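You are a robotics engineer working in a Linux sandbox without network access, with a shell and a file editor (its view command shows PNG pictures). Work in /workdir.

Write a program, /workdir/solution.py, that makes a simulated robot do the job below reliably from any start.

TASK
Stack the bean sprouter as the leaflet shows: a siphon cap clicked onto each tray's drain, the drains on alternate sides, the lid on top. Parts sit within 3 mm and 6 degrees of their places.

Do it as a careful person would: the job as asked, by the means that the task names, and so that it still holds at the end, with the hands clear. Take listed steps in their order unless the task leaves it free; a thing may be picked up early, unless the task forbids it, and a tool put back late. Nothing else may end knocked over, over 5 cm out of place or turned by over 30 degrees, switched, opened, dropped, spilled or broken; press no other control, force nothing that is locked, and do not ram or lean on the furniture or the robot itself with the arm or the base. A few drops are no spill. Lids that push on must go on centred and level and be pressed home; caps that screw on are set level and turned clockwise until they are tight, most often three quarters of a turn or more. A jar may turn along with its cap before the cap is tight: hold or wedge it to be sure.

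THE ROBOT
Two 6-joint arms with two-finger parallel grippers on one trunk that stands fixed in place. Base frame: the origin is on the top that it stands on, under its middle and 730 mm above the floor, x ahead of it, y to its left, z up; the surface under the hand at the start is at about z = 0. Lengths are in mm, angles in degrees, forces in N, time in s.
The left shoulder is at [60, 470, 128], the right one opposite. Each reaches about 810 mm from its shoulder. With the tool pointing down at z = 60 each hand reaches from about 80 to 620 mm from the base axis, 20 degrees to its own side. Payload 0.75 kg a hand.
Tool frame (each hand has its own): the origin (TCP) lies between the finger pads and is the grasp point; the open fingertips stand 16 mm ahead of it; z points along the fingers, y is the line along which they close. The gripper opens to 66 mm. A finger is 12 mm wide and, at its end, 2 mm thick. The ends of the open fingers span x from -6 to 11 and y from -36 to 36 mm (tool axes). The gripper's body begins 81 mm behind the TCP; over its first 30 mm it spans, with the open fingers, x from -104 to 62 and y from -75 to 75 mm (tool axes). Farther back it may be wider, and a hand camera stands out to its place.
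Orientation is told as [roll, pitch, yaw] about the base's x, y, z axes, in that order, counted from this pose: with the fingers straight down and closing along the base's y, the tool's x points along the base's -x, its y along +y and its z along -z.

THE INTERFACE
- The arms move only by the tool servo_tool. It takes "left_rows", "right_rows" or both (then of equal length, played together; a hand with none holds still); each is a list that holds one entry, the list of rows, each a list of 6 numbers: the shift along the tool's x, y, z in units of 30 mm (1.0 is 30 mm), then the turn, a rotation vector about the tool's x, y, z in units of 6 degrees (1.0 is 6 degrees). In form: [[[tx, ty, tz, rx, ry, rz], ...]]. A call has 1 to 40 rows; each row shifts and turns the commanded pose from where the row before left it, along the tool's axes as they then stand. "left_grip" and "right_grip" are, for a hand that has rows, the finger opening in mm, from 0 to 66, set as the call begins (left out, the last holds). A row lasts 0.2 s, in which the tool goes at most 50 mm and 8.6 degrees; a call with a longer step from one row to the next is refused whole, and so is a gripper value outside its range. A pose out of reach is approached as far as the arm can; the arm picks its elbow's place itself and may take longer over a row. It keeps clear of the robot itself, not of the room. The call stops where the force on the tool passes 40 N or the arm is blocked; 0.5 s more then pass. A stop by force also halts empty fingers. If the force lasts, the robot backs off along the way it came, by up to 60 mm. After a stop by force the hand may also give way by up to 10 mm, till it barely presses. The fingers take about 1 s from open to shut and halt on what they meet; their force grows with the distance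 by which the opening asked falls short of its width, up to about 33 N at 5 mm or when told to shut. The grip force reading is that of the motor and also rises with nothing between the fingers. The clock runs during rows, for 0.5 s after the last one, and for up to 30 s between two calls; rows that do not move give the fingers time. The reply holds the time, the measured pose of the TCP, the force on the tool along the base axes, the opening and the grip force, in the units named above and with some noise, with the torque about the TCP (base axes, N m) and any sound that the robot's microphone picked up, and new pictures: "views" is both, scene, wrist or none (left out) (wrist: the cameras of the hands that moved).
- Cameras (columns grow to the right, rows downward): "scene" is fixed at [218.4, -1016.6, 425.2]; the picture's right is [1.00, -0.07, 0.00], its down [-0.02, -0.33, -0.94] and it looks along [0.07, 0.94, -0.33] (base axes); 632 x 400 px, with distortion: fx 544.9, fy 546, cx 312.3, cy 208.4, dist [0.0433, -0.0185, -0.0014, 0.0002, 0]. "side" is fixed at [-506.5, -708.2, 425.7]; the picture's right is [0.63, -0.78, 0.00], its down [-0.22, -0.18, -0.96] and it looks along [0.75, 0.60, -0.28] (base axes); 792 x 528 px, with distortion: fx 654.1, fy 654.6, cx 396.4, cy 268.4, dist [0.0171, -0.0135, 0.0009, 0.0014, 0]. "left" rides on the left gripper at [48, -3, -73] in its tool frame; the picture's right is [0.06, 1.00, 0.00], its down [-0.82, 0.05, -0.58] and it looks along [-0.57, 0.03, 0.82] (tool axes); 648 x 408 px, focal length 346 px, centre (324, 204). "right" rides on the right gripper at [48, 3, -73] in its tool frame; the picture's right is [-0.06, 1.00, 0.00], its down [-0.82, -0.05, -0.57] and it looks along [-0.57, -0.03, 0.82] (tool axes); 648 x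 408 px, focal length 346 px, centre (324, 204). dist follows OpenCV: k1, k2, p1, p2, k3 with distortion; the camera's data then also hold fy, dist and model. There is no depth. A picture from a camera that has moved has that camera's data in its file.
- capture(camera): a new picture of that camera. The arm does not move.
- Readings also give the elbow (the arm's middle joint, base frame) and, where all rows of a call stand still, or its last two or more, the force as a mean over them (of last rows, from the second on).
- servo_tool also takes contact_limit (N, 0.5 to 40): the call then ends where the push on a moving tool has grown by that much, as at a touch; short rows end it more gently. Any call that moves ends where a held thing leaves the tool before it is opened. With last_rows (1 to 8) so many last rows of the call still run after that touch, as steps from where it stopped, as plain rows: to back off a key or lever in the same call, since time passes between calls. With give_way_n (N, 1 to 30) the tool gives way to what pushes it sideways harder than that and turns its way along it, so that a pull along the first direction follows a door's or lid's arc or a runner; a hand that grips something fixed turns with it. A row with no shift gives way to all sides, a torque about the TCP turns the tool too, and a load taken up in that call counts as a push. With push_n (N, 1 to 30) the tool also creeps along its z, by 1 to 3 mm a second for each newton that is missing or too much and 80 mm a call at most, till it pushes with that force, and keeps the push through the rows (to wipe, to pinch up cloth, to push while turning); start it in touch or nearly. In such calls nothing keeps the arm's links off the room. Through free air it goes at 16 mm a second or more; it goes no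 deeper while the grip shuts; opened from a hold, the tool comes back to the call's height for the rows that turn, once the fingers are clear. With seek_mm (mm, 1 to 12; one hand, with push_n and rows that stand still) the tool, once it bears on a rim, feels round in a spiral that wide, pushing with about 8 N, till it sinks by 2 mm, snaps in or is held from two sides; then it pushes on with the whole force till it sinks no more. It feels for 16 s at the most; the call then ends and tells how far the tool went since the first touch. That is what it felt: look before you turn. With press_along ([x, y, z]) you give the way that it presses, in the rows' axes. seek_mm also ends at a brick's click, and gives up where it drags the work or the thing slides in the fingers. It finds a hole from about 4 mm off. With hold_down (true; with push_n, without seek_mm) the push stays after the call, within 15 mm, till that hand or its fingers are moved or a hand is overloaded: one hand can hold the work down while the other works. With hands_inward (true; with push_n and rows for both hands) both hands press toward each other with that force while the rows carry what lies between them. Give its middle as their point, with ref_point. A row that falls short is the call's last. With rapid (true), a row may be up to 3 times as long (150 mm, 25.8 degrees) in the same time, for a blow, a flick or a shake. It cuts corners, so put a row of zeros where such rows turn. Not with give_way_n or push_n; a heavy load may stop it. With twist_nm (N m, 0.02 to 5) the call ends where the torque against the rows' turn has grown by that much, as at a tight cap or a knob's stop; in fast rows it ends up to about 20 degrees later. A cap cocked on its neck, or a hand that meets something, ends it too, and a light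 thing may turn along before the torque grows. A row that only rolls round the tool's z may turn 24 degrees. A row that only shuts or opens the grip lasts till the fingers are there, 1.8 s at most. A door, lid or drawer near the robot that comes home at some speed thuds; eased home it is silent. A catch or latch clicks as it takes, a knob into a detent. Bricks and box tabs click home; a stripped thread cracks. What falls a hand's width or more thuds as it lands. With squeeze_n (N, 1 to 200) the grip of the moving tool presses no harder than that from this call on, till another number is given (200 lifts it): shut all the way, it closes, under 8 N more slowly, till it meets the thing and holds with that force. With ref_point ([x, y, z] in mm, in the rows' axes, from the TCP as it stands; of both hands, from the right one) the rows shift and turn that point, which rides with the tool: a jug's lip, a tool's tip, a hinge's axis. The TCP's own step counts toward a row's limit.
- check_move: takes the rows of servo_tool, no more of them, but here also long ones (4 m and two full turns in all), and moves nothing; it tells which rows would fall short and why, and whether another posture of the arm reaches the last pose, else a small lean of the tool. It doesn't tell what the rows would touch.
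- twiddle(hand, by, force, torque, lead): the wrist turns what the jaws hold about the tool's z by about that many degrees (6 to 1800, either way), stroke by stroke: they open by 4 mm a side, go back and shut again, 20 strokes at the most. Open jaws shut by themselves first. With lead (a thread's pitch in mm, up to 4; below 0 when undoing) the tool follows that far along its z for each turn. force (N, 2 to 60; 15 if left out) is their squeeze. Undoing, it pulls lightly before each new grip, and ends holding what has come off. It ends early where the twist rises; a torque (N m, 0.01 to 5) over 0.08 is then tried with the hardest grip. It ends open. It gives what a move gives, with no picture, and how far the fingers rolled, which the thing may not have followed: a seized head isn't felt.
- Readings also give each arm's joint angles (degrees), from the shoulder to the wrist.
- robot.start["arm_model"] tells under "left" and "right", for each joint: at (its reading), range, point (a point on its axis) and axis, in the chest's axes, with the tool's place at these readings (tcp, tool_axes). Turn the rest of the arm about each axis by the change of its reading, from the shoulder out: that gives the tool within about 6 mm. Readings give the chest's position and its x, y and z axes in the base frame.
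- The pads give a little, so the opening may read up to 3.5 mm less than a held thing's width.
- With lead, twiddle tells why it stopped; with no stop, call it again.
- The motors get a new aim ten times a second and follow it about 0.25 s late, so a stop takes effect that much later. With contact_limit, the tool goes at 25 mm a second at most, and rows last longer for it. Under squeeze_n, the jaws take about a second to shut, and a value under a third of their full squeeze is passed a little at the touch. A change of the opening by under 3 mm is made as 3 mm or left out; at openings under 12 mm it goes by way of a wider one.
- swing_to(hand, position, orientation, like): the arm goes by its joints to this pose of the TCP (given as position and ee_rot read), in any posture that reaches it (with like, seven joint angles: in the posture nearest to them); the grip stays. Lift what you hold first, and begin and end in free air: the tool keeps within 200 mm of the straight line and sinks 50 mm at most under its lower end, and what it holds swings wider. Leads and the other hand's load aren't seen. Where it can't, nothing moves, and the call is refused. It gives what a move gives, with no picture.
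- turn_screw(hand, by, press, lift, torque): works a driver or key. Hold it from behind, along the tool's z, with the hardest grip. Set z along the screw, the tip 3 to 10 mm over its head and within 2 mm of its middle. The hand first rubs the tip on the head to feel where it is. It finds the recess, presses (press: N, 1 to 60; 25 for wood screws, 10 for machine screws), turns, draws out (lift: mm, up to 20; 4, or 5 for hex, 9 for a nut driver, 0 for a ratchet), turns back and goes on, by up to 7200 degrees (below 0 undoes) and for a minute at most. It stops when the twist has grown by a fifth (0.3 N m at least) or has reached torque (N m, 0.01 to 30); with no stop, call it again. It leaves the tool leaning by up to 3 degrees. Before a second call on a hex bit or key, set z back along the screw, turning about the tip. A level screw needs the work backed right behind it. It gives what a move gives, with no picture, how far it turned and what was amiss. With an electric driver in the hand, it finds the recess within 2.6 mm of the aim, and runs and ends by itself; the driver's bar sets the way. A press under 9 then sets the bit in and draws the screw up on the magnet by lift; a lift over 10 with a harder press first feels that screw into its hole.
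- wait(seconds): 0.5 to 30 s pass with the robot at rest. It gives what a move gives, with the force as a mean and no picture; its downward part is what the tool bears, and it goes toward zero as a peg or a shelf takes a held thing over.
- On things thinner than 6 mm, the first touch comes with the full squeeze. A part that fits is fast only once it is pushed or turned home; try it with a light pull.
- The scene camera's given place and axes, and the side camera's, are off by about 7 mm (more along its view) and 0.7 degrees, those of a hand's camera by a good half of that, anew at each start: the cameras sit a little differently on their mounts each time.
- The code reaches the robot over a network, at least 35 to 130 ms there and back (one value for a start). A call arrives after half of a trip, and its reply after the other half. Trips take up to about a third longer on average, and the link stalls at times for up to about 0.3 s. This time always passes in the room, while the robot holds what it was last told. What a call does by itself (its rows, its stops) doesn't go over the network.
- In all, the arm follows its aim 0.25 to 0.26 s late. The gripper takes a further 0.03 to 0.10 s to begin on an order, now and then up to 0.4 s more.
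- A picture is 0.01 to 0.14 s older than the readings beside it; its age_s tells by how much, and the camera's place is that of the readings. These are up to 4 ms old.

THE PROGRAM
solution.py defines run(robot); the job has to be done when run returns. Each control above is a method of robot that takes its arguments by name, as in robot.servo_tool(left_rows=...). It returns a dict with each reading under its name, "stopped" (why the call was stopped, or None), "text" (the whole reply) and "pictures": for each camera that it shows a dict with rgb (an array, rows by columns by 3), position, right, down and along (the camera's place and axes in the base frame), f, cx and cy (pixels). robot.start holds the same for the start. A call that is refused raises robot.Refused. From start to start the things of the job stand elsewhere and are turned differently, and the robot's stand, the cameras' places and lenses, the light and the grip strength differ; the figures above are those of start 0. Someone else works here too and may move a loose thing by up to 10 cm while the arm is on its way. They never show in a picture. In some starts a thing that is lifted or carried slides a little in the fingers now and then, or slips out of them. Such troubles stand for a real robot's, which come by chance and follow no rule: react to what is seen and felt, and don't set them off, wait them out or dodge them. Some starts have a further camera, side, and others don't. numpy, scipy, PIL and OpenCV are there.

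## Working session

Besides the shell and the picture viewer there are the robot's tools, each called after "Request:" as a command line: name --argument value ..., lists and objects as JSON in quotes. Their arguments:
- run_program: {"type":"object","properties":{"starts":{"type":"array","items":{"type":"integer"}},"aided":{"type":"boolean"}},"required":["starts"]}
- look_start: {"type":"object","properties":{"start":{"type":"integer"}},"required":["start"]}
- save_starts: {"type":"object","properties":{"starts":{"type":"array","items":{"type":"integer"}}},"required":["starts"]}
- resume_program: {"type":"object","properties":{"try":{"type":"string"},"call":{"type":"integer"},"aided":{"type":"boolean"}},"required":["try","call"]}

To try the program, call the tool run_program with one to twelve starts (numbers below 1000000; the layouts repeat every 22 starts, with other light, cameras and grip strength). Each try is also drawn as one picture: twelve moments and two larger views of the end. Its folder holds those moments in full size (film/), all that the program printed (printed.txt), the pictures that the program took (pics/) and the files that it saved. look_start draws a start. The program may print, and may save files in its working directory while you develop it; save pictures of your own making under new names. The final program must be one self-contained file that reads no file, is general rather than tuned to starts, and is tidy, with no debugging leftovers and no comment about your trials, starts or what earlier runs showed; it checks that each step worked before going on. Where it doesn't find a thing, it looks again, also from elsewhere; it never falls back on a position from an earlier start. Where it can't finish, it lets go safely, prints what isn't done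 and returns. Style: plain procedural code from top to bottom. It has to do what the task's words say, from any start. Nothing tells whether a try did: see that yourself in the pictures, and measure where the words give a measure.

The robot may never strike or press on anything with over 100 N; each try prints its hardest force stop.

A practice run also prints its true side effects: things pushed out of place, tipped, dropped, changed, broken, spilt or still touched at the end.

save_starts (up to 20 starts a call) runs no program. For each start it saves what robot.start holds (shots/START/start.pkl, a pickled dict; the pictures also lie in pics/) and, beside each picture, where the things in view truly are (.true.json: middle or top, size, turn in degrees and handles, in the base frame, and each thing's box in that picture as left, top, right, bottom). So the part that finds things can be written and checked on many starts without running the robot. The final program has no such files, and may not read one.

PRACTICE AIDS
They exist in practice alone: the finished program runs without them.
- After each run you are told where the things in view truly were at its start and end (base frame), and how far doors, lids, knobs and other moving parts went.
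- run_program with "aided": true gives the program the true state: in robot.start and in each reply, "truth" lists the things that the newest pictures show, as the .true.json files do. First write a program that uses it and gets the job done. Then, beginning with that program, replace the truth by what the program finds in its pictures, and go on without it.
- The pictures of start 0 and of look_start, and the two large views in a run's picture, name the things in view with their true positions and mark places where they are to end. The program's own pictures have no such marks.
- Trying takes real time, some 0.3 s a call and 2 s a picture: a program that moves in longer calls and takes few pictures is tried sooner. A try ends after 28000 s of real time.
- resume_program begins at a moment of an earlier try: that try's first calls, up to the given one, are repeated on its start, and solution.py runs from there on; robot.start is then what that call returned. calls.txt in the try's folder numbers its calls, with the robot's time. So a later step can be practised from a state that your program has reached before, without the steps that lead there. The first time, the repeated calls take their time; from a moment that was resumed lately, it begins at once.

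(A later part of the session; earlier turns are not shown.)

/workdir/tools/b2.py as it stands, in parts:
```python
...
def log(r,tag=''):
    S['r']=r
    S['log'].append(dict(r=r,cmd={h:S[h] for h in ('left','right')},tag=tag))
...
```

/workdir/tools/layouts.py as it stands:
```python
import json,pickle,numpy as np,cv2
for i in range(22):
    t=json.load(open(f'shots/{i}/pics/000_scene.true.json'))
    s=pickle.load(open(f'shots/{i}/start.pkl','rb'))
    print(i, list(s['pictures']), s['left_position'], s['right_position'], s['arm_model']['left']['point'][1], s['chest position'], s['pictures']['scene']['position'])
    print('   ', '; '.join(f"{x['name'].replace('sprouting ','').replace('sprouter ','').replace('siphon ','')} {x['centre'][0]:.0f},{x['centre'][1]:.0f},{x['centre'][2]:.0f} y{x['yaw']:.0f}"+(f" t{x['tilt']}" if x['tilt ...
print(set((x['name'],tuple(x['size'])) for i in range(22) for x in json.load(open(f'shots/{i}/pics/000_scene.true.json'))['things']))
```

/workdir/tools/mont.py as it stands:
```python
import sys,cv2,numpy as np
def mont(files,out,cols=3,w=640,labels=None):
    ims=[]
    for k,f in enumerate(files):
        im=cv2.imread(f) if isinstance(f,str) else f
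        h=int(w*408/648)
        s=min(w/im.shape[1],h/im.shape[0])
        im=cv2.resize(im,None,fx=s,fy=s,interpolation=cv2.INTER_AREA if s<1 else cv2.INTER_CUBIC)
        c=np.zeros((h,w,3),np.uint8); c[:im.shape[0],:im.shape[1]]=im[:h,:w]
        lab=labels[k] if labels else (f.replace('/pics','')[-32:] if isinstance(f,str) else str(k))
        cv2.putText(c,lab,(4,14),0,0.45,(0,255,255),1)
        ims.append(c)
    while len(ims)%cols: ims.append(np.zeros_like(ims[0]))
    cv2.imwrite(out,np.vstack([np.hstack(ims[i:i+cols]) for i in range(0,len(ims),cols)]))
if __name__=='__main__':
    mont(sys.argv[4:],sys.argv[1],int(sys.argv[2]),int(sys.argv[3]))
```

```bash
cd /workdir; cat tools/cal_fit.py; cat tools/finger_fit.py; cat tools/cal_extract.py; python3 tools/layouts.py | head -80
```

```text
import sys; sys.path.insert(0,'tools')
from v1 import *
from scipy.optimize import least_squares
np.set_printoptions(suppress=True,linewidth=170)
D=pickle.load(open('tmp/cal.pkl','rb'))
MOUNT={'left':mk([47.7,-2.9,-73],np.array([[.0599,-.8166,-.5741],[.9982,.0489,.0344],[0,-.5752,.818]])),'right':mk([47.7,2.9,-73],np.array([[-.0599,-.8166,-.5741],[.9982,-.0489,-.0344],[0,-.5752,.818]]))}
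for h in MOUNT: u,_,v=np.linalg.svd(MOUNT[h][:3,:3]); MOUNT[h][:3,:3]=u@v
def frames(h,q):
    Ra=Rz(q[0]); sh=np.array([60,-470*SIDE[h],128.]); el=sh+Ra@Ry(q[1])@np.array([59.55,0,300])
    Rf=Ra@Ry(q[1]+q[2]-90); w=el+Rf[:,0]*300; R4=Rf@Rx(q[3]); Rt=R4@Ry(q[4])@Rx(q[5])
    return np.array([sh,sh,el,el,w,w]),np.array([[0,0,1.],Ra[:,1],Ra[:,1],Rf[:,0],R4[:,1],Rt[:,0]]),Rt@TOOLC,w
def grav(h,q):
    o,a,R,w=frames(h,q); sh=o[0]; el=o[2]
    ms=[(.79,sh+(el-sh)*.68,1),(.32,el+(w-el)*.35,2),(.41,el+(w-el)*.84,3),(.11,w+R[:,2]*47,4),(.6,w+R[:,2]*118-R[:,0]*12,5)]
    return np.array([sum(m*9.81e-3*np.cross(c-o[j],[0,0,-1])@a[j] for m,c,k in ms if k>=j) for j in range(6)])
def prep(h,V):
    for v in V:
        v['g']=grav(h,v['q']); v['dir']=np.sign(v['qc']-v['qp'])
        for f in v['obs'].values():
            w,U=np.linalg.eigh(f['H']/6); f['W']=(U*np.sqrt(np.maximum(w,0))).T/0.3

K=np.array([345.5,324,204])
def run(st,h,feats,verbose=False,sigf=None):
    V=D[st,h]; prep(h,V); names=['green','yellow','orange']
    F=np.array([[feats[k](v) for k in feats] for v in V]) # view, feat, joint
    nf=len(feats)
    def res(x):
        c=x[:6*nf].reshape(nf,6); m=x[6*nf:6*nf+6]; ob=x[6*nf+6:6*nf+15].reshape(3,3); out=[]
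        for v,Fv in zip(V,F):
            C=mk(*fk(h,v['q']+(Fv*c).sum(0)))@MOUNT[h]@exp6(m)
            for k,f in v['obs'].items():
                if f['frac']<.45: continue
                d=ob[names.index(k)]; T=inv(C)@f['To']@exp6(np.array([d[0],d[1],0,0,0,d[2]])); ok=np.abs(f['r'])<.7
                X=f['X'][ok][::3]; X=X+np.sign(X)*[x[-2],x[-2],0]
                out.append(((proj(K*[1+x[-1]/100,1,1],tf(T,X))-f['e'][ok][::3])*f['n'][ok][::3]).sum(1))
        return np.concatenate(out)
    sig=np.r_[np.full(6*nf,3.),4,4,4,.5,.5,.5,np.full(9,.3),.5,1]; x=np.zeros(len(sig))
    for it in range(7):
        r=res(x); J=np.array([(res(x+d*1e-3)-r)/1e-3 for d in np.eye(len(x))]).T
        sc=max(.4,1.48*np.median(np.abs(r))); w=1/(1+(r/sc/2)**2)/sc**2/10
        H=J.T@(J*w[:,None])+np.diag(1/sig**2); x=x-np.linalg.solve(H,J.T@(w*r)+x/sig**2)
    r=res(x); print(st,h,list(feats),'mad px',(1.48*np.median(np.abs(r))).round(2),'rms',r.std().round(2))
    if verbose:
        for k,c in zip(feats,x[:6*nf].reshape(nf,6)): print('    ',k,c.round(2))
        print('     mount',x[6*nf:6*nf+6].round(2),'grow,f',x[-2:].round(2))
    return x
one=lambda v:np.ones(6); g=lambda v:v['g']; sg=lambda v:np.tanh(v['g']/.03); dr=lambda v:v['dir']
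if __name__=='__main__':
  for st,h in ((3,'right'),(9,'left')):
    run(st,h,dict(one=one))
    run(st,h,dict(one=one,g=g),True)
    run(st,h,dict(one=one,g=g,sg=sg),True)
    run(st,h,dict(one=one,g=g,sg=sg,dr=dr),True)
import sys; sys.path.insert(0,'tools')
from cal_fit import *
from mont import mont
ims=[] # (group,h,w,img)
for i in range(22):
    r=pickle.load(open(f'shots/{i}/start.pkl','rb'))
    for h in ('left','right'): ims.append(((i,h),h,r[h+'_grip_width'],r['pictures'][h]['rgb']))
L=pickle.load(open('runs/005_start0/log.pkl','rb'))
for k in (2,3,4,5,7,8,9,10,11): 
    r=L[k]['r']
    if 'right' in r['pictures']: ims.append(((0,'right'),'right',r['right_grip_width'],r['pictures']['right']['rgb']))
for k in (13,14): r=L[k]['r']; ims.append(((0,'left'),'left',r['left_grip_width'],r['pictures']['left']['rgb']))
for st in (0,3,7,9):
    L=pickle.load(open(f'runs/006_start{st}/log.pkl','rb'))
    for h in ('left','right'):
        for e in [e for e in L if e['tag']=='cal' and h in e['r']['pictures']][:3]: ims.append(((st,h),h,e['r'][h+'_grip_width'],e['r']['pictures'][h]['rgb']))
groups=sorted(set(i[0] for i in ims))
def pts(G,w):
    xa,xb,zt,xc,yc,xd,yd,ya,y0=G; X=[];Tn=[]
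    for s in (-1,1):
        for a,b,t in (((xa,y0,zt),(xb,y0,zt),np.linspace(.15,.85,8)),((xb,y0,zt),(xc,yc,-40),np.linspace(.05,.95,24)),((xd,yd,-20),(xa,ya,zt),np.linspace(.1 if w>40 else .35,.95,20))):
            a=np.array([a[0],s*(w/2+a[1]),a[2]]); b=np.array([b[0],s*(w/2+b[1]),b[2]]); X.append(a+(b-a)*t[:,None]); Tn.append(np.tile((b-a)*s,(len(t),1)))
    return np.vstack(X),np.vstack(Tn)
def meas(img,T,G,w,rg):
    X,Tn=pts(G,w); u=proj(K,tf(T,X)); d=proj(K,tf(T,X+Tn*.01))-u; d/=np.linalg.norm(d,axis=1,keepdims=True); n=np.c_[-d[:,1],d[:,0]]
    offs=np.arange(-rg-2,rg+2.1,.5); p=np.sqrt(sample(img,u,n,offs).mean(2)); g=(p[:,4:]+p[:,3:-1]-p[:,1:-3]-p[:,:-4]); o=offs[2:-2]
    k=g[:,1:-1].argmax(1)+1; i=np.arange(len(k)); a,b,c=g[i,k-1],g[i,k],g[i,k+1]; e=u+n*(o[k]+.25*(a-c)/np.minimum(a-2*b+c,-1e-6))[:,None]
    ok=(b>1.5)&(b>=a)&(b>=c)&(e[:,0]>3)&(e[:,0]<645)&(e[:,1]<405)
    return ok,e,n
G=np.array([5.3,-4.3,17.5,-27,0,15,14,2,0.]); M={g:np.zeros(6) for g in groups}
from scipy.optimize import least_squares
# start-0 right by hand, to seed the shape
h='right'; P={66:[(184.5,146.5),(192.7,175.7),(409.5,134),(406,162.5)]}
def r0(x):
    T=inv(MOUNT[h]@exp6(np.r_[x[:3],0,0,0])); out=[]
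    out+=list((proj(K,tf(T,np.array([[5.3,-33,17.5],[-4.3,-33,17.5],[5.3,33,17.5],[-4.3,33,17.5]])))-P[66]).ravel())
    def dl(a,b,q):
        u=proj(K,tf(T,np.array([a,b],float))); d=u[1]-u[0]; return (d[0]*(q[1]-u[0][1])-d[1]*(q[0]-u[0][0]))/np.linalg.norm(d)
    for w,s,q in ((66,-1,(104,408)),(45,-1,(154,408)),(25,-1,(200,408)),(66,1,(510,408)),(45,1,(444,408))): out.append(dl((-4.3,s*w/2,17.5),(x[3],s*w/2,-40),q))
    for w,s,q in ((66,-1,(0,203)),(25,-1,(42,229)),(10,-1,(85,227)),(66,1,(636,201)),(25,1,(495,206)),(10,1,(447,208))): out.append(dl((5.3,s*(w/2+2),17.5),(x[4],s*(w/2+x[5]),-20),q))
    return out
s=least_squares(r0,[0,0,0,-27,15,14]); print(s.x.round(1),np.abs(s.fun).max()); G[[3,5,6]]=s.x[3:]
F=[cv2.GaussianBlur(i[3].astype(np.float32),(0,0),.7) for i in ims]
for rg in (45,30,15,8,4,2,2,2):
    O=[meas(f,inv(MOUNT[h]@exp6(M[g])),G,w,rg) for (g,h,w,_),f in zip(ims,F)]
    def res(G,M): return np.concatenate([((proj(K,tf(inv(MOUNT[h]@exp6(M[g])),pts(G,w)[0]))-e)*n).sum(1)[ok] for (g,h,w,_),(ok,e,n) in zip(ims,O)])
    gi=np.concatenate([np.full(o[0].sum(),groups.index(i[0])) for i,o in zip(ims,O)])
    for it in range(3):
        r=res(G,M); J=np.zeros((len(r),9+6*len(groups)))
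        if rg<10:
            for j in range(9): J[:,j]=(res(G+np.eye(9)[j]*1e-3,M)-r)/1e-3
        for j in range(6): J[np.arange(len(r)),9+6*gi+j]=(res(G,{g:M[g]+np.eye(6)[j]*1e-3 for g in M})-r)/1e-3
        sc=rg/4; w=1/(1+(r/sc)**2)**2/sc**2; S_=np.r_[np.full(9,30.),np.tile([4,4,4,.4,.4,.4],len(groups))]; y=np.r_[np.zeros(9),np.concatenate([M[g] for g in groups])]
        d=-np.linalg.solve(J.T@(J*w[:,None])+np.diag(1/S_**2),J.T@(w*r)+y/S_**2); G=G+d[:9]
        for k,g in enumerate(groups): M[g]=M[g]+d[9+6*k:15+6*k]
    print(rg,G.round(2),np.median(np.abs(r)).round(2))
A=np.array(list(M.values())); print(A.mean(0).round(2),A.std(0).round(2))
print([(g,round(float((np.abs(r[gi==k])<.7).mean()),2)) for k,g in enumerate(groups) if (np.abs(r[gi==k])<.7).mean()<.7])
geo=pickle.load(open('tmp/geo.pkl','rb'))
for g in geo: print(g,M[g].round(2),geo[g][0][12:18].round(2))
pickle.dump(M,open('tmp/mounts.pkl','wb'))
import sys; sys.path.insert(0,'tools')
from v1 import *
from mont import mont
out={};vis=[]
for st in (0,3,7,9):
  L=pickle.load(open(f'runs/006_start{st}/log.pkl','rb'))
  for h in ('left','right'):
    E=[(i,e) for i,e in enumerate(L) if e['tag']=='cal' and h in e['r']['pictures']]
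    ims=[e['r']['pictures'][h]['rgb'] for i,e in E]; g=table_gain(ims); hide=finger_mask(ims); V=[]
    for i,e in E:
        r=e['r']; pic=r['pictures'][h]; img=pic['rgb'].astype(np.float32)*g; M=masks(img); K=Kof(pic); C=camT(pic); obs={}; im=np.clip(img,0,255).astype(np.uint8)[...,::-1].copy()
        im[hide]//=2
        for name in M:
            t=truth(r,name)[0]; To=mk(t['centre'][:2]+[0],Rz(t['yaw'])); T=inv(C)@To
            u=proj(K,T[:3,3])
            if T[2,3]<50 or not(0<u[0]<648 and 0<u[1]<408): continue
            f=fit(img,K,T,TRAY,M[name],hide)
            if f and f['frac']>.3:
                obs[name]=f; f['To']=To
                for q,rr in zip(f['e'],f['r']): cv2.circle(im,tuple(q.astype(int)),1,(255,255,255) if abs(rr)<.7 else (0,0,255),-1)
        V.append(dict(i=i,obs=obs,q=ik(h,np.array(r[h+'_position']),R_of(r[h+'_ee_rot'])),qc=ik(h,*e['cmd'][h]),qp=ik(h,*L[i-1]['cmd'][h]),C=C,tool=mk(r[h+'_position'],R_of(r[h+'_ee_rot'])),F=r[h+'_contact_force'],M=r[h+'_wrist_torque']))
        vis.append(im)
    out[st,h]=V
    A=[(log6(inv(v['C'])@f['To']@inv(f['T'])),np.median(np.abs(f['r']))) for v in V for f in v['obs'].values() if f['frac']>.55]
    print(st,h,g.round(2),len(A),np.mean([a[0] for a in A],0).round(1),np.std([a[0] for a in A],0).round(1),np.mean([a[1] for a in A]).round(2))
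pickle.dump(out,open('tmp/cal.pkl','wb')); mont(vis[3::23][:9],'tmp/a.png',3,648)
0 ['scene', 'right', 'left', 'side'] [337.8, 107.6, 219.8] [315.6, -160.9, 220.9] [60.0, 470.0, 0.0] [-0.0, -0.2, 127.9] [  218.4 -1016.6   425.2]
    drip dish 234,12,23 y-96; green tray 270,222,23 y108; yellow tray 278,425,23 y146; orange tray 323,-176,23 y4; vented lid 461,-394,15 y-126; cap 161,-363,9 y109 t90; cap 156,-197,9 y-35 t90; cap 143,-295,9 y27 t90; peg rack 278,-278,9 y-90; leaflet 525,-16,133 y-92
1 ['scene', 'right', 'left', 'side'] [336.3, 111.2, 220.8] [354.6, -222.5, 221.4] [60.0, 470.0, 0.0] [-0.0, -0.0, 128.0] [-782.9 -770.5  739.9]
    drip dish 221,3,23 y165; green tray 277,182,23 y-30; yellow tray 364,403,23 y-31; orange tray 153,-151,23 y179; vented lid 361,-450,15 y-161; cap 299,-280,14 y22 t122; cap 367,-52,9 y53 t90; cap 167,-356,9 y-7 t90; peg rack 219,-291,9 y-83; leaflet 539,-33,133 y-101
2 ['scene', 'right', 'left', 'side'] [290.2, 13.4, 218.9] [365.4, -435.8, 295.1] [60.0, 470.0, 0.0] [-0.1, -0.0, 128.0] [  219.8 -1046.9   443.6]
    drip dish 245,-49,23 y-138; green tray 179,131,23 y1; yellow tray 420,281,23 y45; orange tray 298,-230,23 y178; vented lid 337,-488,15 y143; cap 202,-416,9 y-39 t90; cap 190,-315,9 y170 t90; cap 237,-374,9 y178 t90; leaflet 540,-81,133 y-86; peg rack 278,-328,9 y-90; red plug 245,-720,8 y-90 t90
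3 ['scene', 'right', 'left', 'side'] [346.7, 73.2, 219.8] [356.2, -219.5, 222.0] [60.0, 470.0, 0.0] [0.0, -0.3, 128.1] [ 311.7 -963.7  457.7]
    drip dish 296,5,23 y-71; green tray 296,185,23 y-5; yellow tray 294,372,23 y-156; orange tray 239,-182,23 y1; vented lid 364,-416,15 y157; cap 186,-297,9 y-163 t90; cap 382,-168,9 y-153 t90; cap 190,-375,9 y62 t90; peg rack 278,-278,9 y-90; leaflet 543,-4,133 y-94
4 ['scene', 'right', 'left', 'side'] [322.3, 148.2, 221.1] [320.4, -151.3, 220.8] [60.0, 470.0, 0.0] [0.0, 0.0, 128.1] [ 313.8 -994.7  464.4]
    drip dish 250,29,23 y-26; green tray 194,204,23 y7; yellow tray 267,413,23 y31; orange tray 231,-148,23 y88; vented lid 382,-409,15 y125; cap 332,-126,9 y145 t90; cap 148,-150,9 y-126 t90; cap 135,-87,9 y15 t90; leaflet 533,106,133 y-79; peg rack 278,-278,9 y-90
5 ['scene', 'right', 'left', 'side'] [395.6, 470.5, 204.0] [334.6, -423.9, 313.2] [60.0, 470.0, 0.0] [0.1, -0.0, 127.9] [ 373.6 -962.2  460.2]
    drip dish 230,-21,23 y-95; green tray 211,204,23 y178; yellow tray 293,388,23 y157; orange tray 175,-225,23 y174; vented lid 269,-434,15 y-174; cap 400,-344,9 y-38 t88; cap 247,-526,9 y110 t90; cap 178,-336,9 y-23 t90; peg rack 314,-334,9 y-90; red plug 245,-720,8 y-90 t90
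6 ['scene', 'right', 'left', 'side'] [290.1, 7.5, 219.2] [291.0, -300.8, 311.0] [60.0, 470.0, 0.0] [-0.2, 0.1, 128.1] [ 475.  -947.2  501.9]
    drip dish 200,-8,23 y-12; green tray 288,158,23 y170; yellow tray 236,321,23 y4; orange tray 224,-182,23 y0; vented lid 277,-458,15 y-32; cap 331,-43,9 y-82 t90; cap 137,-306,9 y-30 t90; cap 382,-243,9 y15 t90; leaflet 536,-6,133 y-84; peg rack 278,-278,9 y-90
7 ['scene', 'right', 'left', 'side'] [272.9, 98.7, 277.8] [300.9, -187.5, 282.1] [60.0, 470.0, 0.0] [-0.0, -0.0, 128.0] [-545.9  487.   527.5]
    drip dish 293,-3,23 y-92; green tray 225,171,23 y0; yellow tray 240,325,23 y-180; orange tray 281,-165,23 y1; vented lid 429,-440,15 y-173; cap 141,-92,9 y49 t90; cap 164,-7,9 y-59 t90; cap 366,-309,9 y171 t90; peg rack 278,-278,9 y-90; leaflet 506,38,133 y-81
8 ['scene', 'right', 'left', 'side'] [348.0, 66.9, 240.3] [353.4, -223.7, 249.3] [60.0, 470.0, 0.0] [-0.1, -0.1, 128.0] [-343.4 -772.3  517.2]
    drip dish 294,-15,23 y-91; green tray 110,161,23 y-128; yellow tray 293,415,23 y166; orange tray 270,-168,23 y1; vented lid 274,-460,15 y-127; cap 172,-44,9 y-96 t90; cap 413,-317,9 y-7 t90; cap 142,-243,9 y9 t90; leaflet 543,54,133 y-104; peg rack 219,-282,9 y-106
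9 ['scene', 'right', 'left', 'side'] [347.4, 72.7, 219.5] [292.5, -200.3, 296.5] [60.0, 470.0, 0.0] [0.1, -0.2, 127.9] [-81.8   1.8 652.7]
    drip dish 267,-23,23 y7; green tray 327,175,23 y108; yellow tray 253,388,23 y-28; orange tray 259,-180,23 y-1; vented lid 297,-446,15 y119; cap 179,-373,9 y-170 t90; cap 384,-218,9 y-85 t90; cap 400,-281,9 y115 t90; leaflet 547,-21,133 y-97; peg rack 278,-278,9 y-90
10 ['scene', 'right', 'left', 'side'] [339.6, 101.5, 262.2] [319.6, -152.7, 221.3] [60.0, 470.0, 0.0] [0.1, 0.1, 128.0] [  435.5 -1236.7   744.7]
    drip dish 206,13,23 y-119; green tray 212,215,23 y-66; yellow tray 379,437,23 y82; orange tray 244,-170,23 y90; vented lid 393,-419,15 y-100; cap 345,-234,9 y27 t90; cap 353,-125,9 y134 t90; cap 165,-346,9 y99 t90; peg rack 278,-278,9 y-90; leaflet 502,-27,133 y-92
11 ['scene', 'right', 'left', 'side'] [323.3, 144.8, 220.5] [307.3, -175.7, 248.6] [60.0, 470.0, 0.0] [-0.2, -0.1, 128.0] [-374.6 -696.9  563. ]
    drip dish 194,38,23 y70; green tray 280,318,23 y-108; yellow tray 464,321,23 y115; orange tray 314,-144,23 y1; vented lid 362,-424,15 y-61; cap 162,-163,9 y-114 t90; cap 334,-44,9 y-72 t90; cap 275,-269,9 y37 t88; peg rack 177,-288,9 y-56; leaflet 541,-55,133 y-100
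12 ['scene', 'right', 'left', 'side'] [395.8, 470.7, 204.6] [281.4, -310.1, 315.6] [60.0, 470.0, 0.0] [0.0, 0.1, 128.0] [-395.8 -801.   535.9]
    drip dish 187,-32,23 y-79; green tray 279,133,23 y7; yellow tray 273,352,23 y46; orange tray 288,-220,23 y-12; vented lid 269,-488,15 y-70; cap 173,-152,9 y-62 t90; cap 176,-264,9 y69 t90; cap 136,-208,9 y-109 t90; peg rack 278,-328,9 y-90
13 ['scene', 'right', 'left', 'side'] [284.8, 56.7, 264.7] [359.6, -214.0, 221.6] [60.0, 470.0, 0.0] [-0.1, -0.0, 128.2] [ 266.7 -896.8  391.9]
    drip dish 283,-2,23 y-1; green tray 160,188,23 y-102; yellow tray 317,458,23 y89; orange tray 274,-152,23 y-1; vented lid 427,-297,15 y-88; cap 168,-134,9 y99 t90; cap 167,-357,9 y-158 t90; cap 387,-6,9 y-172 t90; peg rack 278,-278,9 y-90; leaflet 525,107,133 y-87
14 ['scene', 'right', 'left', 'side'] [350.1, 57.0, 219.1] [413.6, -342.6, 222.1] [60.0, 470.0, 0.0] [-0.0, -0.0, 128.0] [-509.5 -710.8  580.7]
    drip dish 135,14,23 y-99; green tray 275,195,23 y13; yellow tray 327,379,23 y-161; orange tray 302,-149,23 y-5; vented lid 390,-444,15 y-115; cap 387,-317,9 y146 t90; cap 137,-264,9 y-5 t90; cap 416,-264,9 y-49 t90; leaflet 500,-20,133 y-90; peg rack 278,-278,9 y-90; red plug 245,-670,8 y-90 t90
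15 ['scene', 'right', 'left', 'side'] [328.9, 131.7, 219.4] [319.3, -152.6, 255.3] [60.0, 470.0, 0.0] [0.0, -0.1, 127.9] [  346. -1001.   430.]
    drip dish 258,10,23 y-90; green tray 250,192,23 y-24; yellow tray 317,441,23 y126; orange tray 266,-169,23 y173; vented lid 370,-419,15 y123; cap 170,-306,19 y-118 t90; cap 151,14,9 y-48 t90; cap 378,-155,9 y49 t90; leaflet 537,-12,133 y-98; peg rack 156,-292,9 y-100
16 ['scene', 'right', 'left', 'side'] [374.1, 187.3, 220.9] [342.5, -91.2, 219.7] [60.0, 470.0, 0.0] [-0.0, -0.0, 128.0] [   58.2 -1249.9   588.2]
    drip dish 213,13,23 y-175; green tray 240,199,23 y35; yellow tray 259,445,23 y162; orange tray 291,-153,23 y17; vented lid 267,-408,15 y107; cap 174,-279,9 y32 t90; cap 338,50,9 y-114 t90; cap 387,-239,9 y90 t88; leaflet 546,42,133 y-74; peg rack 307,-269,9 y-89
17 ['scene', 'right', 'left', 'side'] [348.7, 62.1, 218.6] [405.2, -306.3, 220.4] [60.0, 470.0, 0.0] [0.1, 0.1, 127.8] [ 113.1 -988.5  543.1]
    drip dish 265,11,23 y-110; green tray 69,167,23 y-156; yellow tray 308,383,23 y-54; orange tray 291,-157,23 y2; vented lid 380,-428,15 y-59; cap 244,-247,9 y90 t88; cap 162,-271,9 y97 t90; cap 412,-223,9 y-170 t90; leaflet 539,36,133 y-87; peg rack 274,-294,9 y-86
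18 ['scene', 'right', 'left', 'side'] [351.2, 46.8, 218.6] [394.0, -296.8, 221.8] [60.0, 470.0, 0.0] [0.0, -0.0, 127.9] [ 209.8 -982.3  446. ]
    drip dish 271,28,23 y3; green tray 162,196,23 y155; yellow tray 277,404,23 y-169; orange tray 305,-146,23 y-175; vented lid 335,-436,15 y-95; cap 89,-258,9 y-10 t88; cap 211,-327,9 y-64 t88; cap 149,-77,9 y-13 t90; leaflet 553,12,133 y-92; peg rack 208,-281,9 y-81
19 ['scene', 'right', 'left', 'side'] [345.1, 81.1, 219.9] [309.1, -172.9, 272.6] [60.0, 470.0, 0.0] [0.1, 0.0, 128.0] [-527.3 -949.   618.7]
    drip dish 287,12,23 y172; green tray 160,155,23 y-3; yellow tray 274,377,23 y-136; orange tray 228,-142,23 y-5; vented lid 311,-378,15 y174; cap 364,-83,9 y14 t90; cap 417,-254,9 y30 t90; cap 252,-209,9 y-101 t90; leaflet 519,57,133 y-88; peg rack 252,-268,9 y-83
20 ['scene', 'right', 'left', 'side'] [284.7, 57.1, 267.4] [408.5, -266.7, 221.3] [60.0, 470.0, 0.0] [-0.2, -0.2, 128.1] [ 361.6 -972.1  405.6]
    drip dish 180,-5,23 y176; green tray 197,257,23 y-173; yellow tray 384,436,23 y-68; orange tray 278,-145,23 y-6; vented lid 260,-451,15 y-97; cap 424,-228,9 y131 t90; cap 398,-309,9 y179 t90; cap 316,-316,9 y-27 t90; peg rack 278,-278,9 y-90; leaflet 529,91,133 y-74
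21 ['scene', 'right', 'left', 'side'] [351.7, 44.2, 219.8] [360.7, -315.3, 282.2] [60.0, 470.0, 0.0] [-0.1, -0.1, 127.9] [  237.5 -1013.4   362.2]
    drip dish 172,25,23 y-121; green tray 288,254,23 y19; yellow tray 352,439,23 y144; orange tray 256,-153,23 y170; vented lid 256,-456,15 y69; cap 424,-268,9 y-164 t90; cap 158,-296,9 y-103 t90; cap 131,-219,9 y-25 t90; leaflet 551,12,133 y-94; peg rack 278,-278,9 y-90
{('orange sprouting tray', (150.0, 110.0, 46.0)), ('vented sprouter lid', (150.0, 110.0, 30.0)), ('sprouter drip dish', (150.0, 110.0, 45.0)), ('peg rack', (40.0, 140.0, 17.0)), ('red plug', (15.0, 15.0, 70.0)), ('yellow sprouting tray', (150.0, 110.0, 46.0)), ('siphon cap', (18.0, 18.0, 23.0)), ('leaflet', (420.0, 193.0, 265.0)), ('green sprouting tray', (150.0, 110.0, 46.0))}
```

View /workdir/start0/pics/000_side.png

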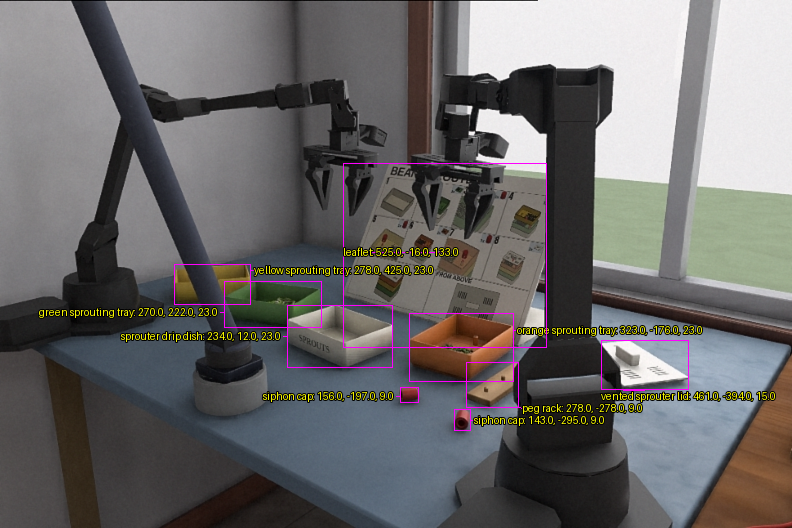

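```bash
cd /workdir; cat tools/mont.py; cat tools/fric.py; cat solution.py; cat shots/0/pics/*right*.true.json | head -60; ls shots/0 shots/0/pics; python3 -c "
import pickle
r=pickle.load(open('shots/0/start.pkl','rb')); print(r.keys()); print(r['text'][:1500])"
```

```text
import sys,cv2,numpy as np
def mont(files,out,cols=3,w=640,labels=None):
    ims=[]
    for k,f in enumerate(files):
        im=cv2.imread(f) if isinstance(f,str) else f
        h=int(w*408/648)
        s=min(w/im.shape[1],h/im.shape[0])
        im=cv2.resize(im,None,fx=s,fy=s,interpolation=cv2.INTER_AREA if s<1 else cv2.INTER_CUBIC)
        c=np.zeros((h,w,3),np.uint8); c[:im.shape[0],:im.shape[1]]=im[:h,:w]
        lab=labels[k] if labels else (f.replace('/pics','')[-32:] if isinstance(f,str) else str(k))
        cv2.putText(c,lab,(4,14),0,0.45,(0,255,255),1)
        ims.append(c)
    while len(ims)%cols: ims.append(np.zeros_like(ims[0]))
    cv2.imwrite(out,np.vstack([np.hstack(ims[i:i+cols]) for i in range(0,len(ims),cols)]))
if __name__=='__main__':
    mont(sys.argv[4:],sys.argv[1],int(sys.argv[2]),int(sys.argv[3]))
import sys,glob; sys.path.insert(0,'tools')
from cal_fit import *
np.set_printoptions(suppress=True,linewidth=200,precision=2)
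ALL=[]
for f in sorted(glob.glob('runs/008*/log.pkl')):
  L=pickle.load(open(f,'rb'))
  for h in ('right','left'):
    A=[]
    for a,b in zip(L,L[1:]):
        if b['tag'][:1]!='m' or np.allclose(a['cmd'][h][0],b['cmd'][h][0]): continue
        qa,qb=[ik(h,np.array(e['r'][h+'_position']),R_of(e['r'][h+'_ee_rot'])) for e in (a,b)]; qc=ik(h,*b['cmd'][h])
        A.append(np.r_[qb-qc,qb-qa,grav(h,qb),int(b['tag'][1:]),qb])
    A=np.array(A); ALL.append(A); print(f,h,len(A))
    for j in range(6):
        m=np.abs(A[:,6+j])>.5; s=np.sign(A[m,6+j]); g=A[m,12+j]; X=np.c_[np.ones(m.sum()),g,s,s*np.abs(g)] if j in (1,2,4) else np.c_[np.ones(m.sum()),s]
        c,*_=np.linalg.lstsq(X,A[m,j],rcond=None); r=A[m,j]-X@c
        print('  j',j,c,'res',r.std().round(2),'by n',np.array([r[A[m,18]==n].std() for n in (1,3,8)]),np.array([(r*s)[A[m,18]==n].mean() for n in (1,3,8)]),'g',g.min().round(1),g.max().round(1))
pickle.dump(ALL,open('tmp/fric.pkl','wb'))
import numpy as np, cv2, time, os, pickle
from scipy.spatial.transform import Rotation as Rot
R0=np.diag([-1.,1,-1])
def R_of(rpy): return Rot.from_euler('xyz',rpy,degrees=True).as_matrix()@R0
def rpy_of(R): return Rot.from_matrix(R@R0).as_euler('xyz',degrees=True)
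def Rz(a): return Rot.from_euler('z',a,degrees=True).as_matrix()
def Ry(a): return Rot.from_euler('y',a,degrees=True).as_matrix()
def Rx(a): return Rot.from_euler('x',a,degrees=True).as_matrix()
S={'log':[]}
def init(robot):
    S['r']=robot.start
    for h in ('left','right'): S[h]=pose(h)
    S['log'].append(dict(r=robot.start,cmd={h:S[h] for h in ('left','right')},tag='start'))
def pose(h): 
    r=S['r']; return np.array(r[h+'_position'],float),R_of(r[h+'_ee_rot'])
def rows_to(p0,Ra,p1,Rb,mm=30,deg=7):
    rv=Rot.from_matrix(Ra.T@Rb).as_rotvec()
    n=int(max(1,np.ceil(np.linalg.norm(p1-p0)/mm),np.ceil(np.degrees(np.linalg.norm(rv))/deg)))
    rows=[];R=Ra.copy()
    for i in range(n):
        rows.append([float(v) for v in list(R.T@(p1-p0)/n/30)+list(np.degrees(rv)/n/6)])
        R=R@Rot.from_rotvec(rv/n).as_matrix()
    return rows
def log(r,tag=''):
    S['r']=r
    S['log'].append(dict(r=r,cmd={h:S[h] for h in ('left','right')},tag=tag))
def go(robot,h,p,R,grip=None,views='none',mm=30,tag='',still=1,quiet=False,**kw):
    p=np.array(p,float)
    p0,Ra=S[h]
    a={h+'_rows':[rows_to(p0,Ra,p,R,mm)+[[0]*6]*still]}
    if grip is not None: a[h+'_grip']=grip
    r=robot.servo_tool(views=views,**a,**kw); S[h]=(p,R); log(r,tag)
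    p1,R1=pose(h)
    if not quiet or r['stopped']: print(len(S['log'])-1,h[0],p.round(1),rpy_of(R).round(0),'err',(p1-p).round(1),np.degrees(Rot.from_matrix(R1@R.T).as_rotvec()).round(1),'F',r[h+'_contact_force'],'w',r[h+'_grip_width'],r['stopped'],tag)
    return r
def cap(robot,c,tag=''):
    r=robot.capture(camera=c); 
    S['log'].append(dict(r=r,cmd={h:S[h] for h in ('left','right')},tag=tag)); return r
def dump(): pickle.dump(S['log'],open('log.pkl','wb'))
def truth(r,name): return [t for t in r['truth'] if name in t['name']]
SIDE={'left':-1,'right':1}
TOOLC=Ry(-90)@R0
def fk(h,q):
    Ra=Rz(q[0]); sh=np.array([60,-470*SIDE[h],128.])
    el=sh+Ra@Ry(q[1])@np.array([59.55,0,300])
    Rf=Ra@Ry(q[1]+q[2]-90); w=el+Rf[:,0]*300
    Rt=Rf@Rx(q[3])@Ry(q[4])@Rx(q[5])
    return w+Rt[:,0]*199.7,Rt@TOOLC
def ik(h,p,R,flip=False):
    d=p-R[:,2]*199.7-np.array([60,-470*SIDE[h],128.])
    q0=np.degrees(np.arctan2(d[1],d[0])); r=np.hypot(d[0],d[1]); D=np.hypot(r,d[2]); a=np.hypot(59.55,300)
    if D>=a+300-0.01: return None
    q1=np.degrees(np.arctan2(r,d[2])-np.arccos((a*a+D*D-300**2)/(2*a*D))-np.arctan2(59.55,300))
    q2=180-np.degrees(np.arccos((a*a+300**2-D*D)/(2*a*300))-np.arctan2(59.55,300))
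    M=(Rz(q0)@Ry(q1+q2-90)).T@R@TOOLC.T
    s=-1 if flip else 1
    q4=s*np.degrees(np.arccos(np.clip(M[0,0],-1,1))); q3=np.degrees(np.arctan2(s*M[1,0],-s*M[2,0])); q5=np.degrees(np.arctan2(s*M[0,1],s*M[0,2]))
    return np.array([q0,q1,q2,q3,q4,q5])
def qread(r,h):
    q=r[h+'_joint angles']; s=SIDE[h]
    return np.array([s*q[0],q[1],q[3],s*q[4],q[5],s*q[6]])
def goq(robot,h,q1,views='none',tag='',still=1,n=None):
    p,R=S[h]; q0=ik(h,p,R); rows=[]
    n=n or int(max(1,np.ceil(np.abs(q1-q0).max()/4)))
    for i in range(1,n+1):
        p1,R1=fk(h,q0+(q1-q0)*i/n); rows+=rows_to(p,R,p1,R1,45,8); p,R=p1,R1
    rows+=[[0]*6]*still
    while rows:
        r=robot.servo_tool(views=views if len(rows)<=40 else 'none',**{h+'_rows':[rows[:40]]}); rows=rows[40:]
    S[h]=(p,R); log(r,tag)
    if r['stopped']: print(r['stopped']); S[h]=pose(h)
    return r

def run(robot):
  init(robot)
  try:
    rng=np.random.default_rng(int(robot.start['left_position'][0]*10))
    go(robot,'left',[260,470,250],R_of([0,0,0]),quiet=True)
    for h in ('right','left'):
      for k in range(14):
        while True:
            R=Rz(rng.uniform(-180,180))@Ry(rng.choice([0,0,35,-50]))@R0
            p=np.array([rng.uniform(150,360),-SIDE[h]*rng.uniform(-40,420),rng.uniform(120,200)]); q=ik(h,p,R)
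            if q is not None and abs(q[5])<160 and 25<q[4]<120 and 25<q[2]<150 and abs(q[3])<80 and q[1]>-20 and 120<(p-R[:,2]*200)[0]<380: break
        goq(robot,h,q,tag='big')
        for i in range(9):
            d=rng.choice([-1,1],6)*np.array([1.2,3,1.6,1.4,1.4,1.4])*rng.uniform(.6,1,6)
            n=int(rng.choice([1,3,8]))
            goq(robot,h,q+d,tag='m%d'%n,n=n,still=int(rng.choice([0,2])))
      goq(robot,h,ik(h,np.array([260,-470*SIDE[h],250.]),R0))
  finally: dump()
{"time_s": 0.0, "things": [{"name": "sprouter drip dish", "centre": [234.0, 12.0, 23.0], "size": [150.0, 110.0, 45.0], "yaw": -96.0, "tilt": 0, "foot_top_z": [0.0, 45.0]}, {"name": "green sprouting tray", "centre": [270.0, 222.0, 23.0], "size": [150.0, 110.0, 46.0], "yaw": 108.0, "tilt": 0, "foot_top_z": [0.0, 46.0]}, {"name": "yellow sprouting tray", "centre": [278.0, 425.0, 23.0], "size": [150.0, 110.0, 46.0], "yaw": 146.0, "tilt": 0, "foot_top_z": [0.0, 46.0]}, {"name": "orange sprouting tray", "centre": [323.0, -176.0, 23.0], "size": [150.0, 110.0, 46.0], "yaw": 4.0, "tilt": 0, "foot_top_z": [0.0, 46.0], "box": [167, 0, 363, 181]}, {"name": "vented sprouter lid", "centre": [461.0, -394.0, 15.0], "size": [150.0, 110.0, 30.0], "yaw": -126.0, "tilt": 0, "foot_top_z": [0.0, 30.0], "box": [14, 159, 184, 288]}, {"name": "siphon cap", "centre": [161.0, -363.0, 9.0], "size": [18.0, 18.0, 23.0], "yaw": 109.0, "tilt": 90, "foot_top_z": [0.0, 18.0]}, {"name": "siphon cap", "centre": [156.0, -197.0, 9.0], "size": [18.0, 18.0, 23.0], "yaw": -35.0, "tilt": 90, "foot_top_z": [0.0, 18.0]}, {"name": "siphon cap", "centre": [143.0, -295.0, 9.0], "size": [18.0, 18.0, 23.0], "yaw": 27.0, "tilt": 90, "foot_top_z": [0.0, 18.0]}, {"name": "peg rack", "centre": [278.0, -278.0, 9.0], "size": [40.0, 140.0, 17.0],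 "yaw": -90.0, "tilt": 0, "foot_top_z": [0.0, 17.0], "box": [95, 0, 191, 116]}, {"name": "leaflet", "centre": [525.0, -16.0, 133.0], "size": [420.0, 193.0, 265.0], "yaw": -92.0, "tilt": 0, "foot_top_z": [0.0, 265.0], "box": [246, 143, 648, 408]}]}shots/0:
pics
start.pkl

shots/0/pics:
000_left.json
000_left.png
000_left.true.json
000_right.json
000_right.png
000_right.true.json
000_scene.json
000_scene.png
000_scene.true.json
000_side.json
000_side.png
000_side.true.json
dict_keys(['stopped', 'text', 'clock', 'left_position', 'left_ee_rot', 'left_contact_force', 'left_wrist_torque', 'left_grip_width', 'left_grip_force', 'left_joint angles', 'left_elbow', 'right_position', 'right_ee_rot', 'right_contact_force', 'right_wrist_torque', 'right_grip_width', 'right_grip_force', 'right_joint angles', 'right_elbow', 'chest position', 'chest axes', 'pictures', 'arm_model'])
clock: 0.0
left_position: [337.8, 107.6, 219.8]
left_ee_rot: [0.6, 0.5, 0.0]
left_contact_force: [0.7, -0.8, 0.8]
left_wrist_torque: [0.02, 0.01, -0.01]
left_grip_width: 66.0
left_grip_force: 0.0
left_joint angles: [52.5, 20.6, 0.0, 63.4, 0.0, 96.9, 52.5]
left_elbow: [157.9, 341.8, 388.1]
right_position: [315.6, -160.9, 220.9]
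right_ee_rot: [-0.6, 0.4, 0.0]
right_contact_force: [0.1, 0.7, 0.0]
right_wrist_torque: [0.0, -0.03, -0.02]
right_grip_width: 66.0
right_grip_force: 0.1
right_joint angles: [50.4, 8.6, 0.0, 80.5, 0.0, 91.7, 50.3]
right_elbow: [126.1, -389.8, 415.9]
chest position: [-0.0, -0.2, 127.9]
chest axes: [[1.0, 0.0, 0.0], [0.0, 1.0, 0.0], [0.0, 0.0, 1.0]]
```

```bash
cd /workdir; python3 -c "
import pickle,numpy as np
for i in range(22):
    r=pickle.load(open(f'shots/{i}/start.pkl','rb')); print(i,r['left_ee_rot'],r['right_ee_rot'],r['left_grip_width'],r['pictures']['left']['f'],r['pictures']['right']['f'],r['pictures']['left']['rgb'].shape,end=' | ')
p=r['pictures']['left']; print({k:v for k,v in p.items() if k!='rgb'})
L=pickle.load(open('runs/005_start0/log.pkl','rb'))
for e in L[-8:]: print(e['tag'],[k for k in e['r'].keys() if k not in r], e['r']['stopped']); 
print(L[-2]['r']['text'][:1200])
"
```

```text
0 [0.6, 0.5, 0.0] [-0.6, 0.4, 0.0] 66.0 345.5 345.5 (408, 648, 3) | 1 [0.6, 0.4, 0.0] [-0.4, 0.5, 0.0] 65.9 345.5 345.5 (408, 648, 3) | 2 [0.8, 0.3, 0.0] [-0.2, 0.5, 0.1] 65.9 345.5 345.5 (408, 648, 3) | 3 [0.6, 0.4, -0.1] [-0.3, 0.4, 0.2] 65.9 345.5 345.5 (408, 648, 3) | 4 [0.5, 0.4, 0.0] [-0.5, 0.4, 0.0] 66.0 345.5 345.5 (408, 648, 3) | 5 [0.1, 0.6, -0.2] [-0.2, 0.5, 0.1] 65.9 345.5 345.5 (408, 648, 3) | 6 [0.7, 0.4, -0.1] [-0.3, 0.3, 0.1] 65.9 345.5 345.5 (408, 648, 3) | 7 [0.7, 0.4, 0.0] [-0.4, 0.3, 0.2] 66.0 345.5 345.5 (408, 648, 3) | 8 [0.7, 0.5, -0.1] [-0.4, 0.5, 0.0] 65.9 345.5 345.5 (408, 648, 3) | 9 [0.5, 0.4, 0.0] [-0.2, 0.3, 0.1] 66.1 345.5 345.5 (408, 648, 3) | 10 [0.6, 0.5, -0.1] [-0.6, 0.4, 0.1] 65.9 345.5 345.5 (408, 648, 3) | 11 [0.6, 0.5, 0.0] [-0.5, 0.3, 0.1] 66.1 345.5 345.5 (408, 648, 3) | 12 [0.0, 0.5, 0.0] [-0.3, 0.3, 0.0] 65.9 345.5 345.5 (408,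 648, 3) | 13 [0.6, 0.3, 0.0] [-0.5, 0.4, 0.0] 66.1 345.5 345.5 (408, 648, 3) | 14 [0.7, 0.4, 0.0] [-0.2, 0.5, 0.2] 65.9 345.5 345.5 (408, 648, 3) | 15 [0.6, 0.5, 0.0] [-0.5, 0.5, 0.2] 66.1 345.5 345.5 (408, 648, 3) | 16 [0.5, 0.5, 0.1] [-0.7, 0.5, 0.1] 65.9 345.5 345.5 (408, 648, 3) | 17 [0.6, 0.4, -0.1] [-0.2, 0.7, 0.0] 66.0 345.5 345.5 (408, 648, 3) | 18 [0.8, 0.5, -0.1] [-0.3, 0.5, 0.1] 65.9 345.5 345.5 (408, 648, 3) | 19 [0.6, 0.4, -0.1] [-0.4, 0.3, 0.0] 66.0 345.5 345.5 (408, 648, 3) | 20 [0.6, 0.4, -0.1] [-0.4, 0.5, 0.1] 66.0 345.5 345.5 (408, 648, 3) | 21 [0.7, 0.4, -0.1] [-0.3, 0.4, 0.1] 66.0 345.5 345.5 (408, 648, 3) | {'position': array([304.4,  41.2, 293.3]), 'right': array([-0.0579,  0.9982,  0.0124]), 'down': array([0.8217, 0.0406, 0.5684]), 'along': array([ 0.5669,  0.0431, -0.8227]), 'f': 345.5, 'cx': 324.0, 'cy': 204.0, 'age_s': 0.037}
 ["right joints allow a turn about the tool's z of", 'truth'] None
 ["right joints allow a turn about the tool's z of", 'truth'] None
 ["right joints allow a turn about the tool's z of", 'truth'] None
shut ['left_mean force', 'right_mean force', "right joints allow a turn about the tool's z of", 'truth'] None
 ["right joints allow a turn about the tool's z of", 'stopped in row 11 (right hand)', 'truth'] stopped in row 11 (right hand): the held thing left the tool; the commanded pose is now the measured one
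 ["right joints allow a turn about the tool's z of", 'truth'] None
under ["left joints allow a turn about the tool's z of", 'truth'] None
under ["left joints allow a turn about the tool's z of", 'truth'] None
clock: 73.9
left_position: [208.9, 150.2, 157.5]
left_ee_rot: [0.4, -54.6, -70.9]
left_contact_force: [3.3, -6.4, 3.2]
left_wrist_torque: [0.12, 0.21, -0.26]
left_grip_width: 40.3
left_grip_force: 0.2
left_joint angles: [60.4, -23.8, 0.0, 144.5, 57.9, 9.6, -63.7]
left_elbow: [27.1, 528.1, 427.0]
right_position: [261.8, -20.6, 189.6]
right_ee_rot: [0.7, 0.7, 53.7]
right_contact_force: [-7.0, -17.6, -6.4]
right_wrist_torque: [0.2, -0.2, 0.07]
right_grip_width: 0.0
right_grip_force: 25.6
right_joint angles: [65.5, 28.5, 0.0, 56.6, 0.8, 95.5, 11.8]
right_elbow: [141.0, -292.1, 363.2]
left joints allow a turn about the tool's z of: [110.0, -240.0]
chest position: [-0.0, -0.2, 127.9]
chest axes: [[1.0, 0.0, 0.0], [0.0, 1.0, 0.0], [0.0, 0.0, 1.0]]
```

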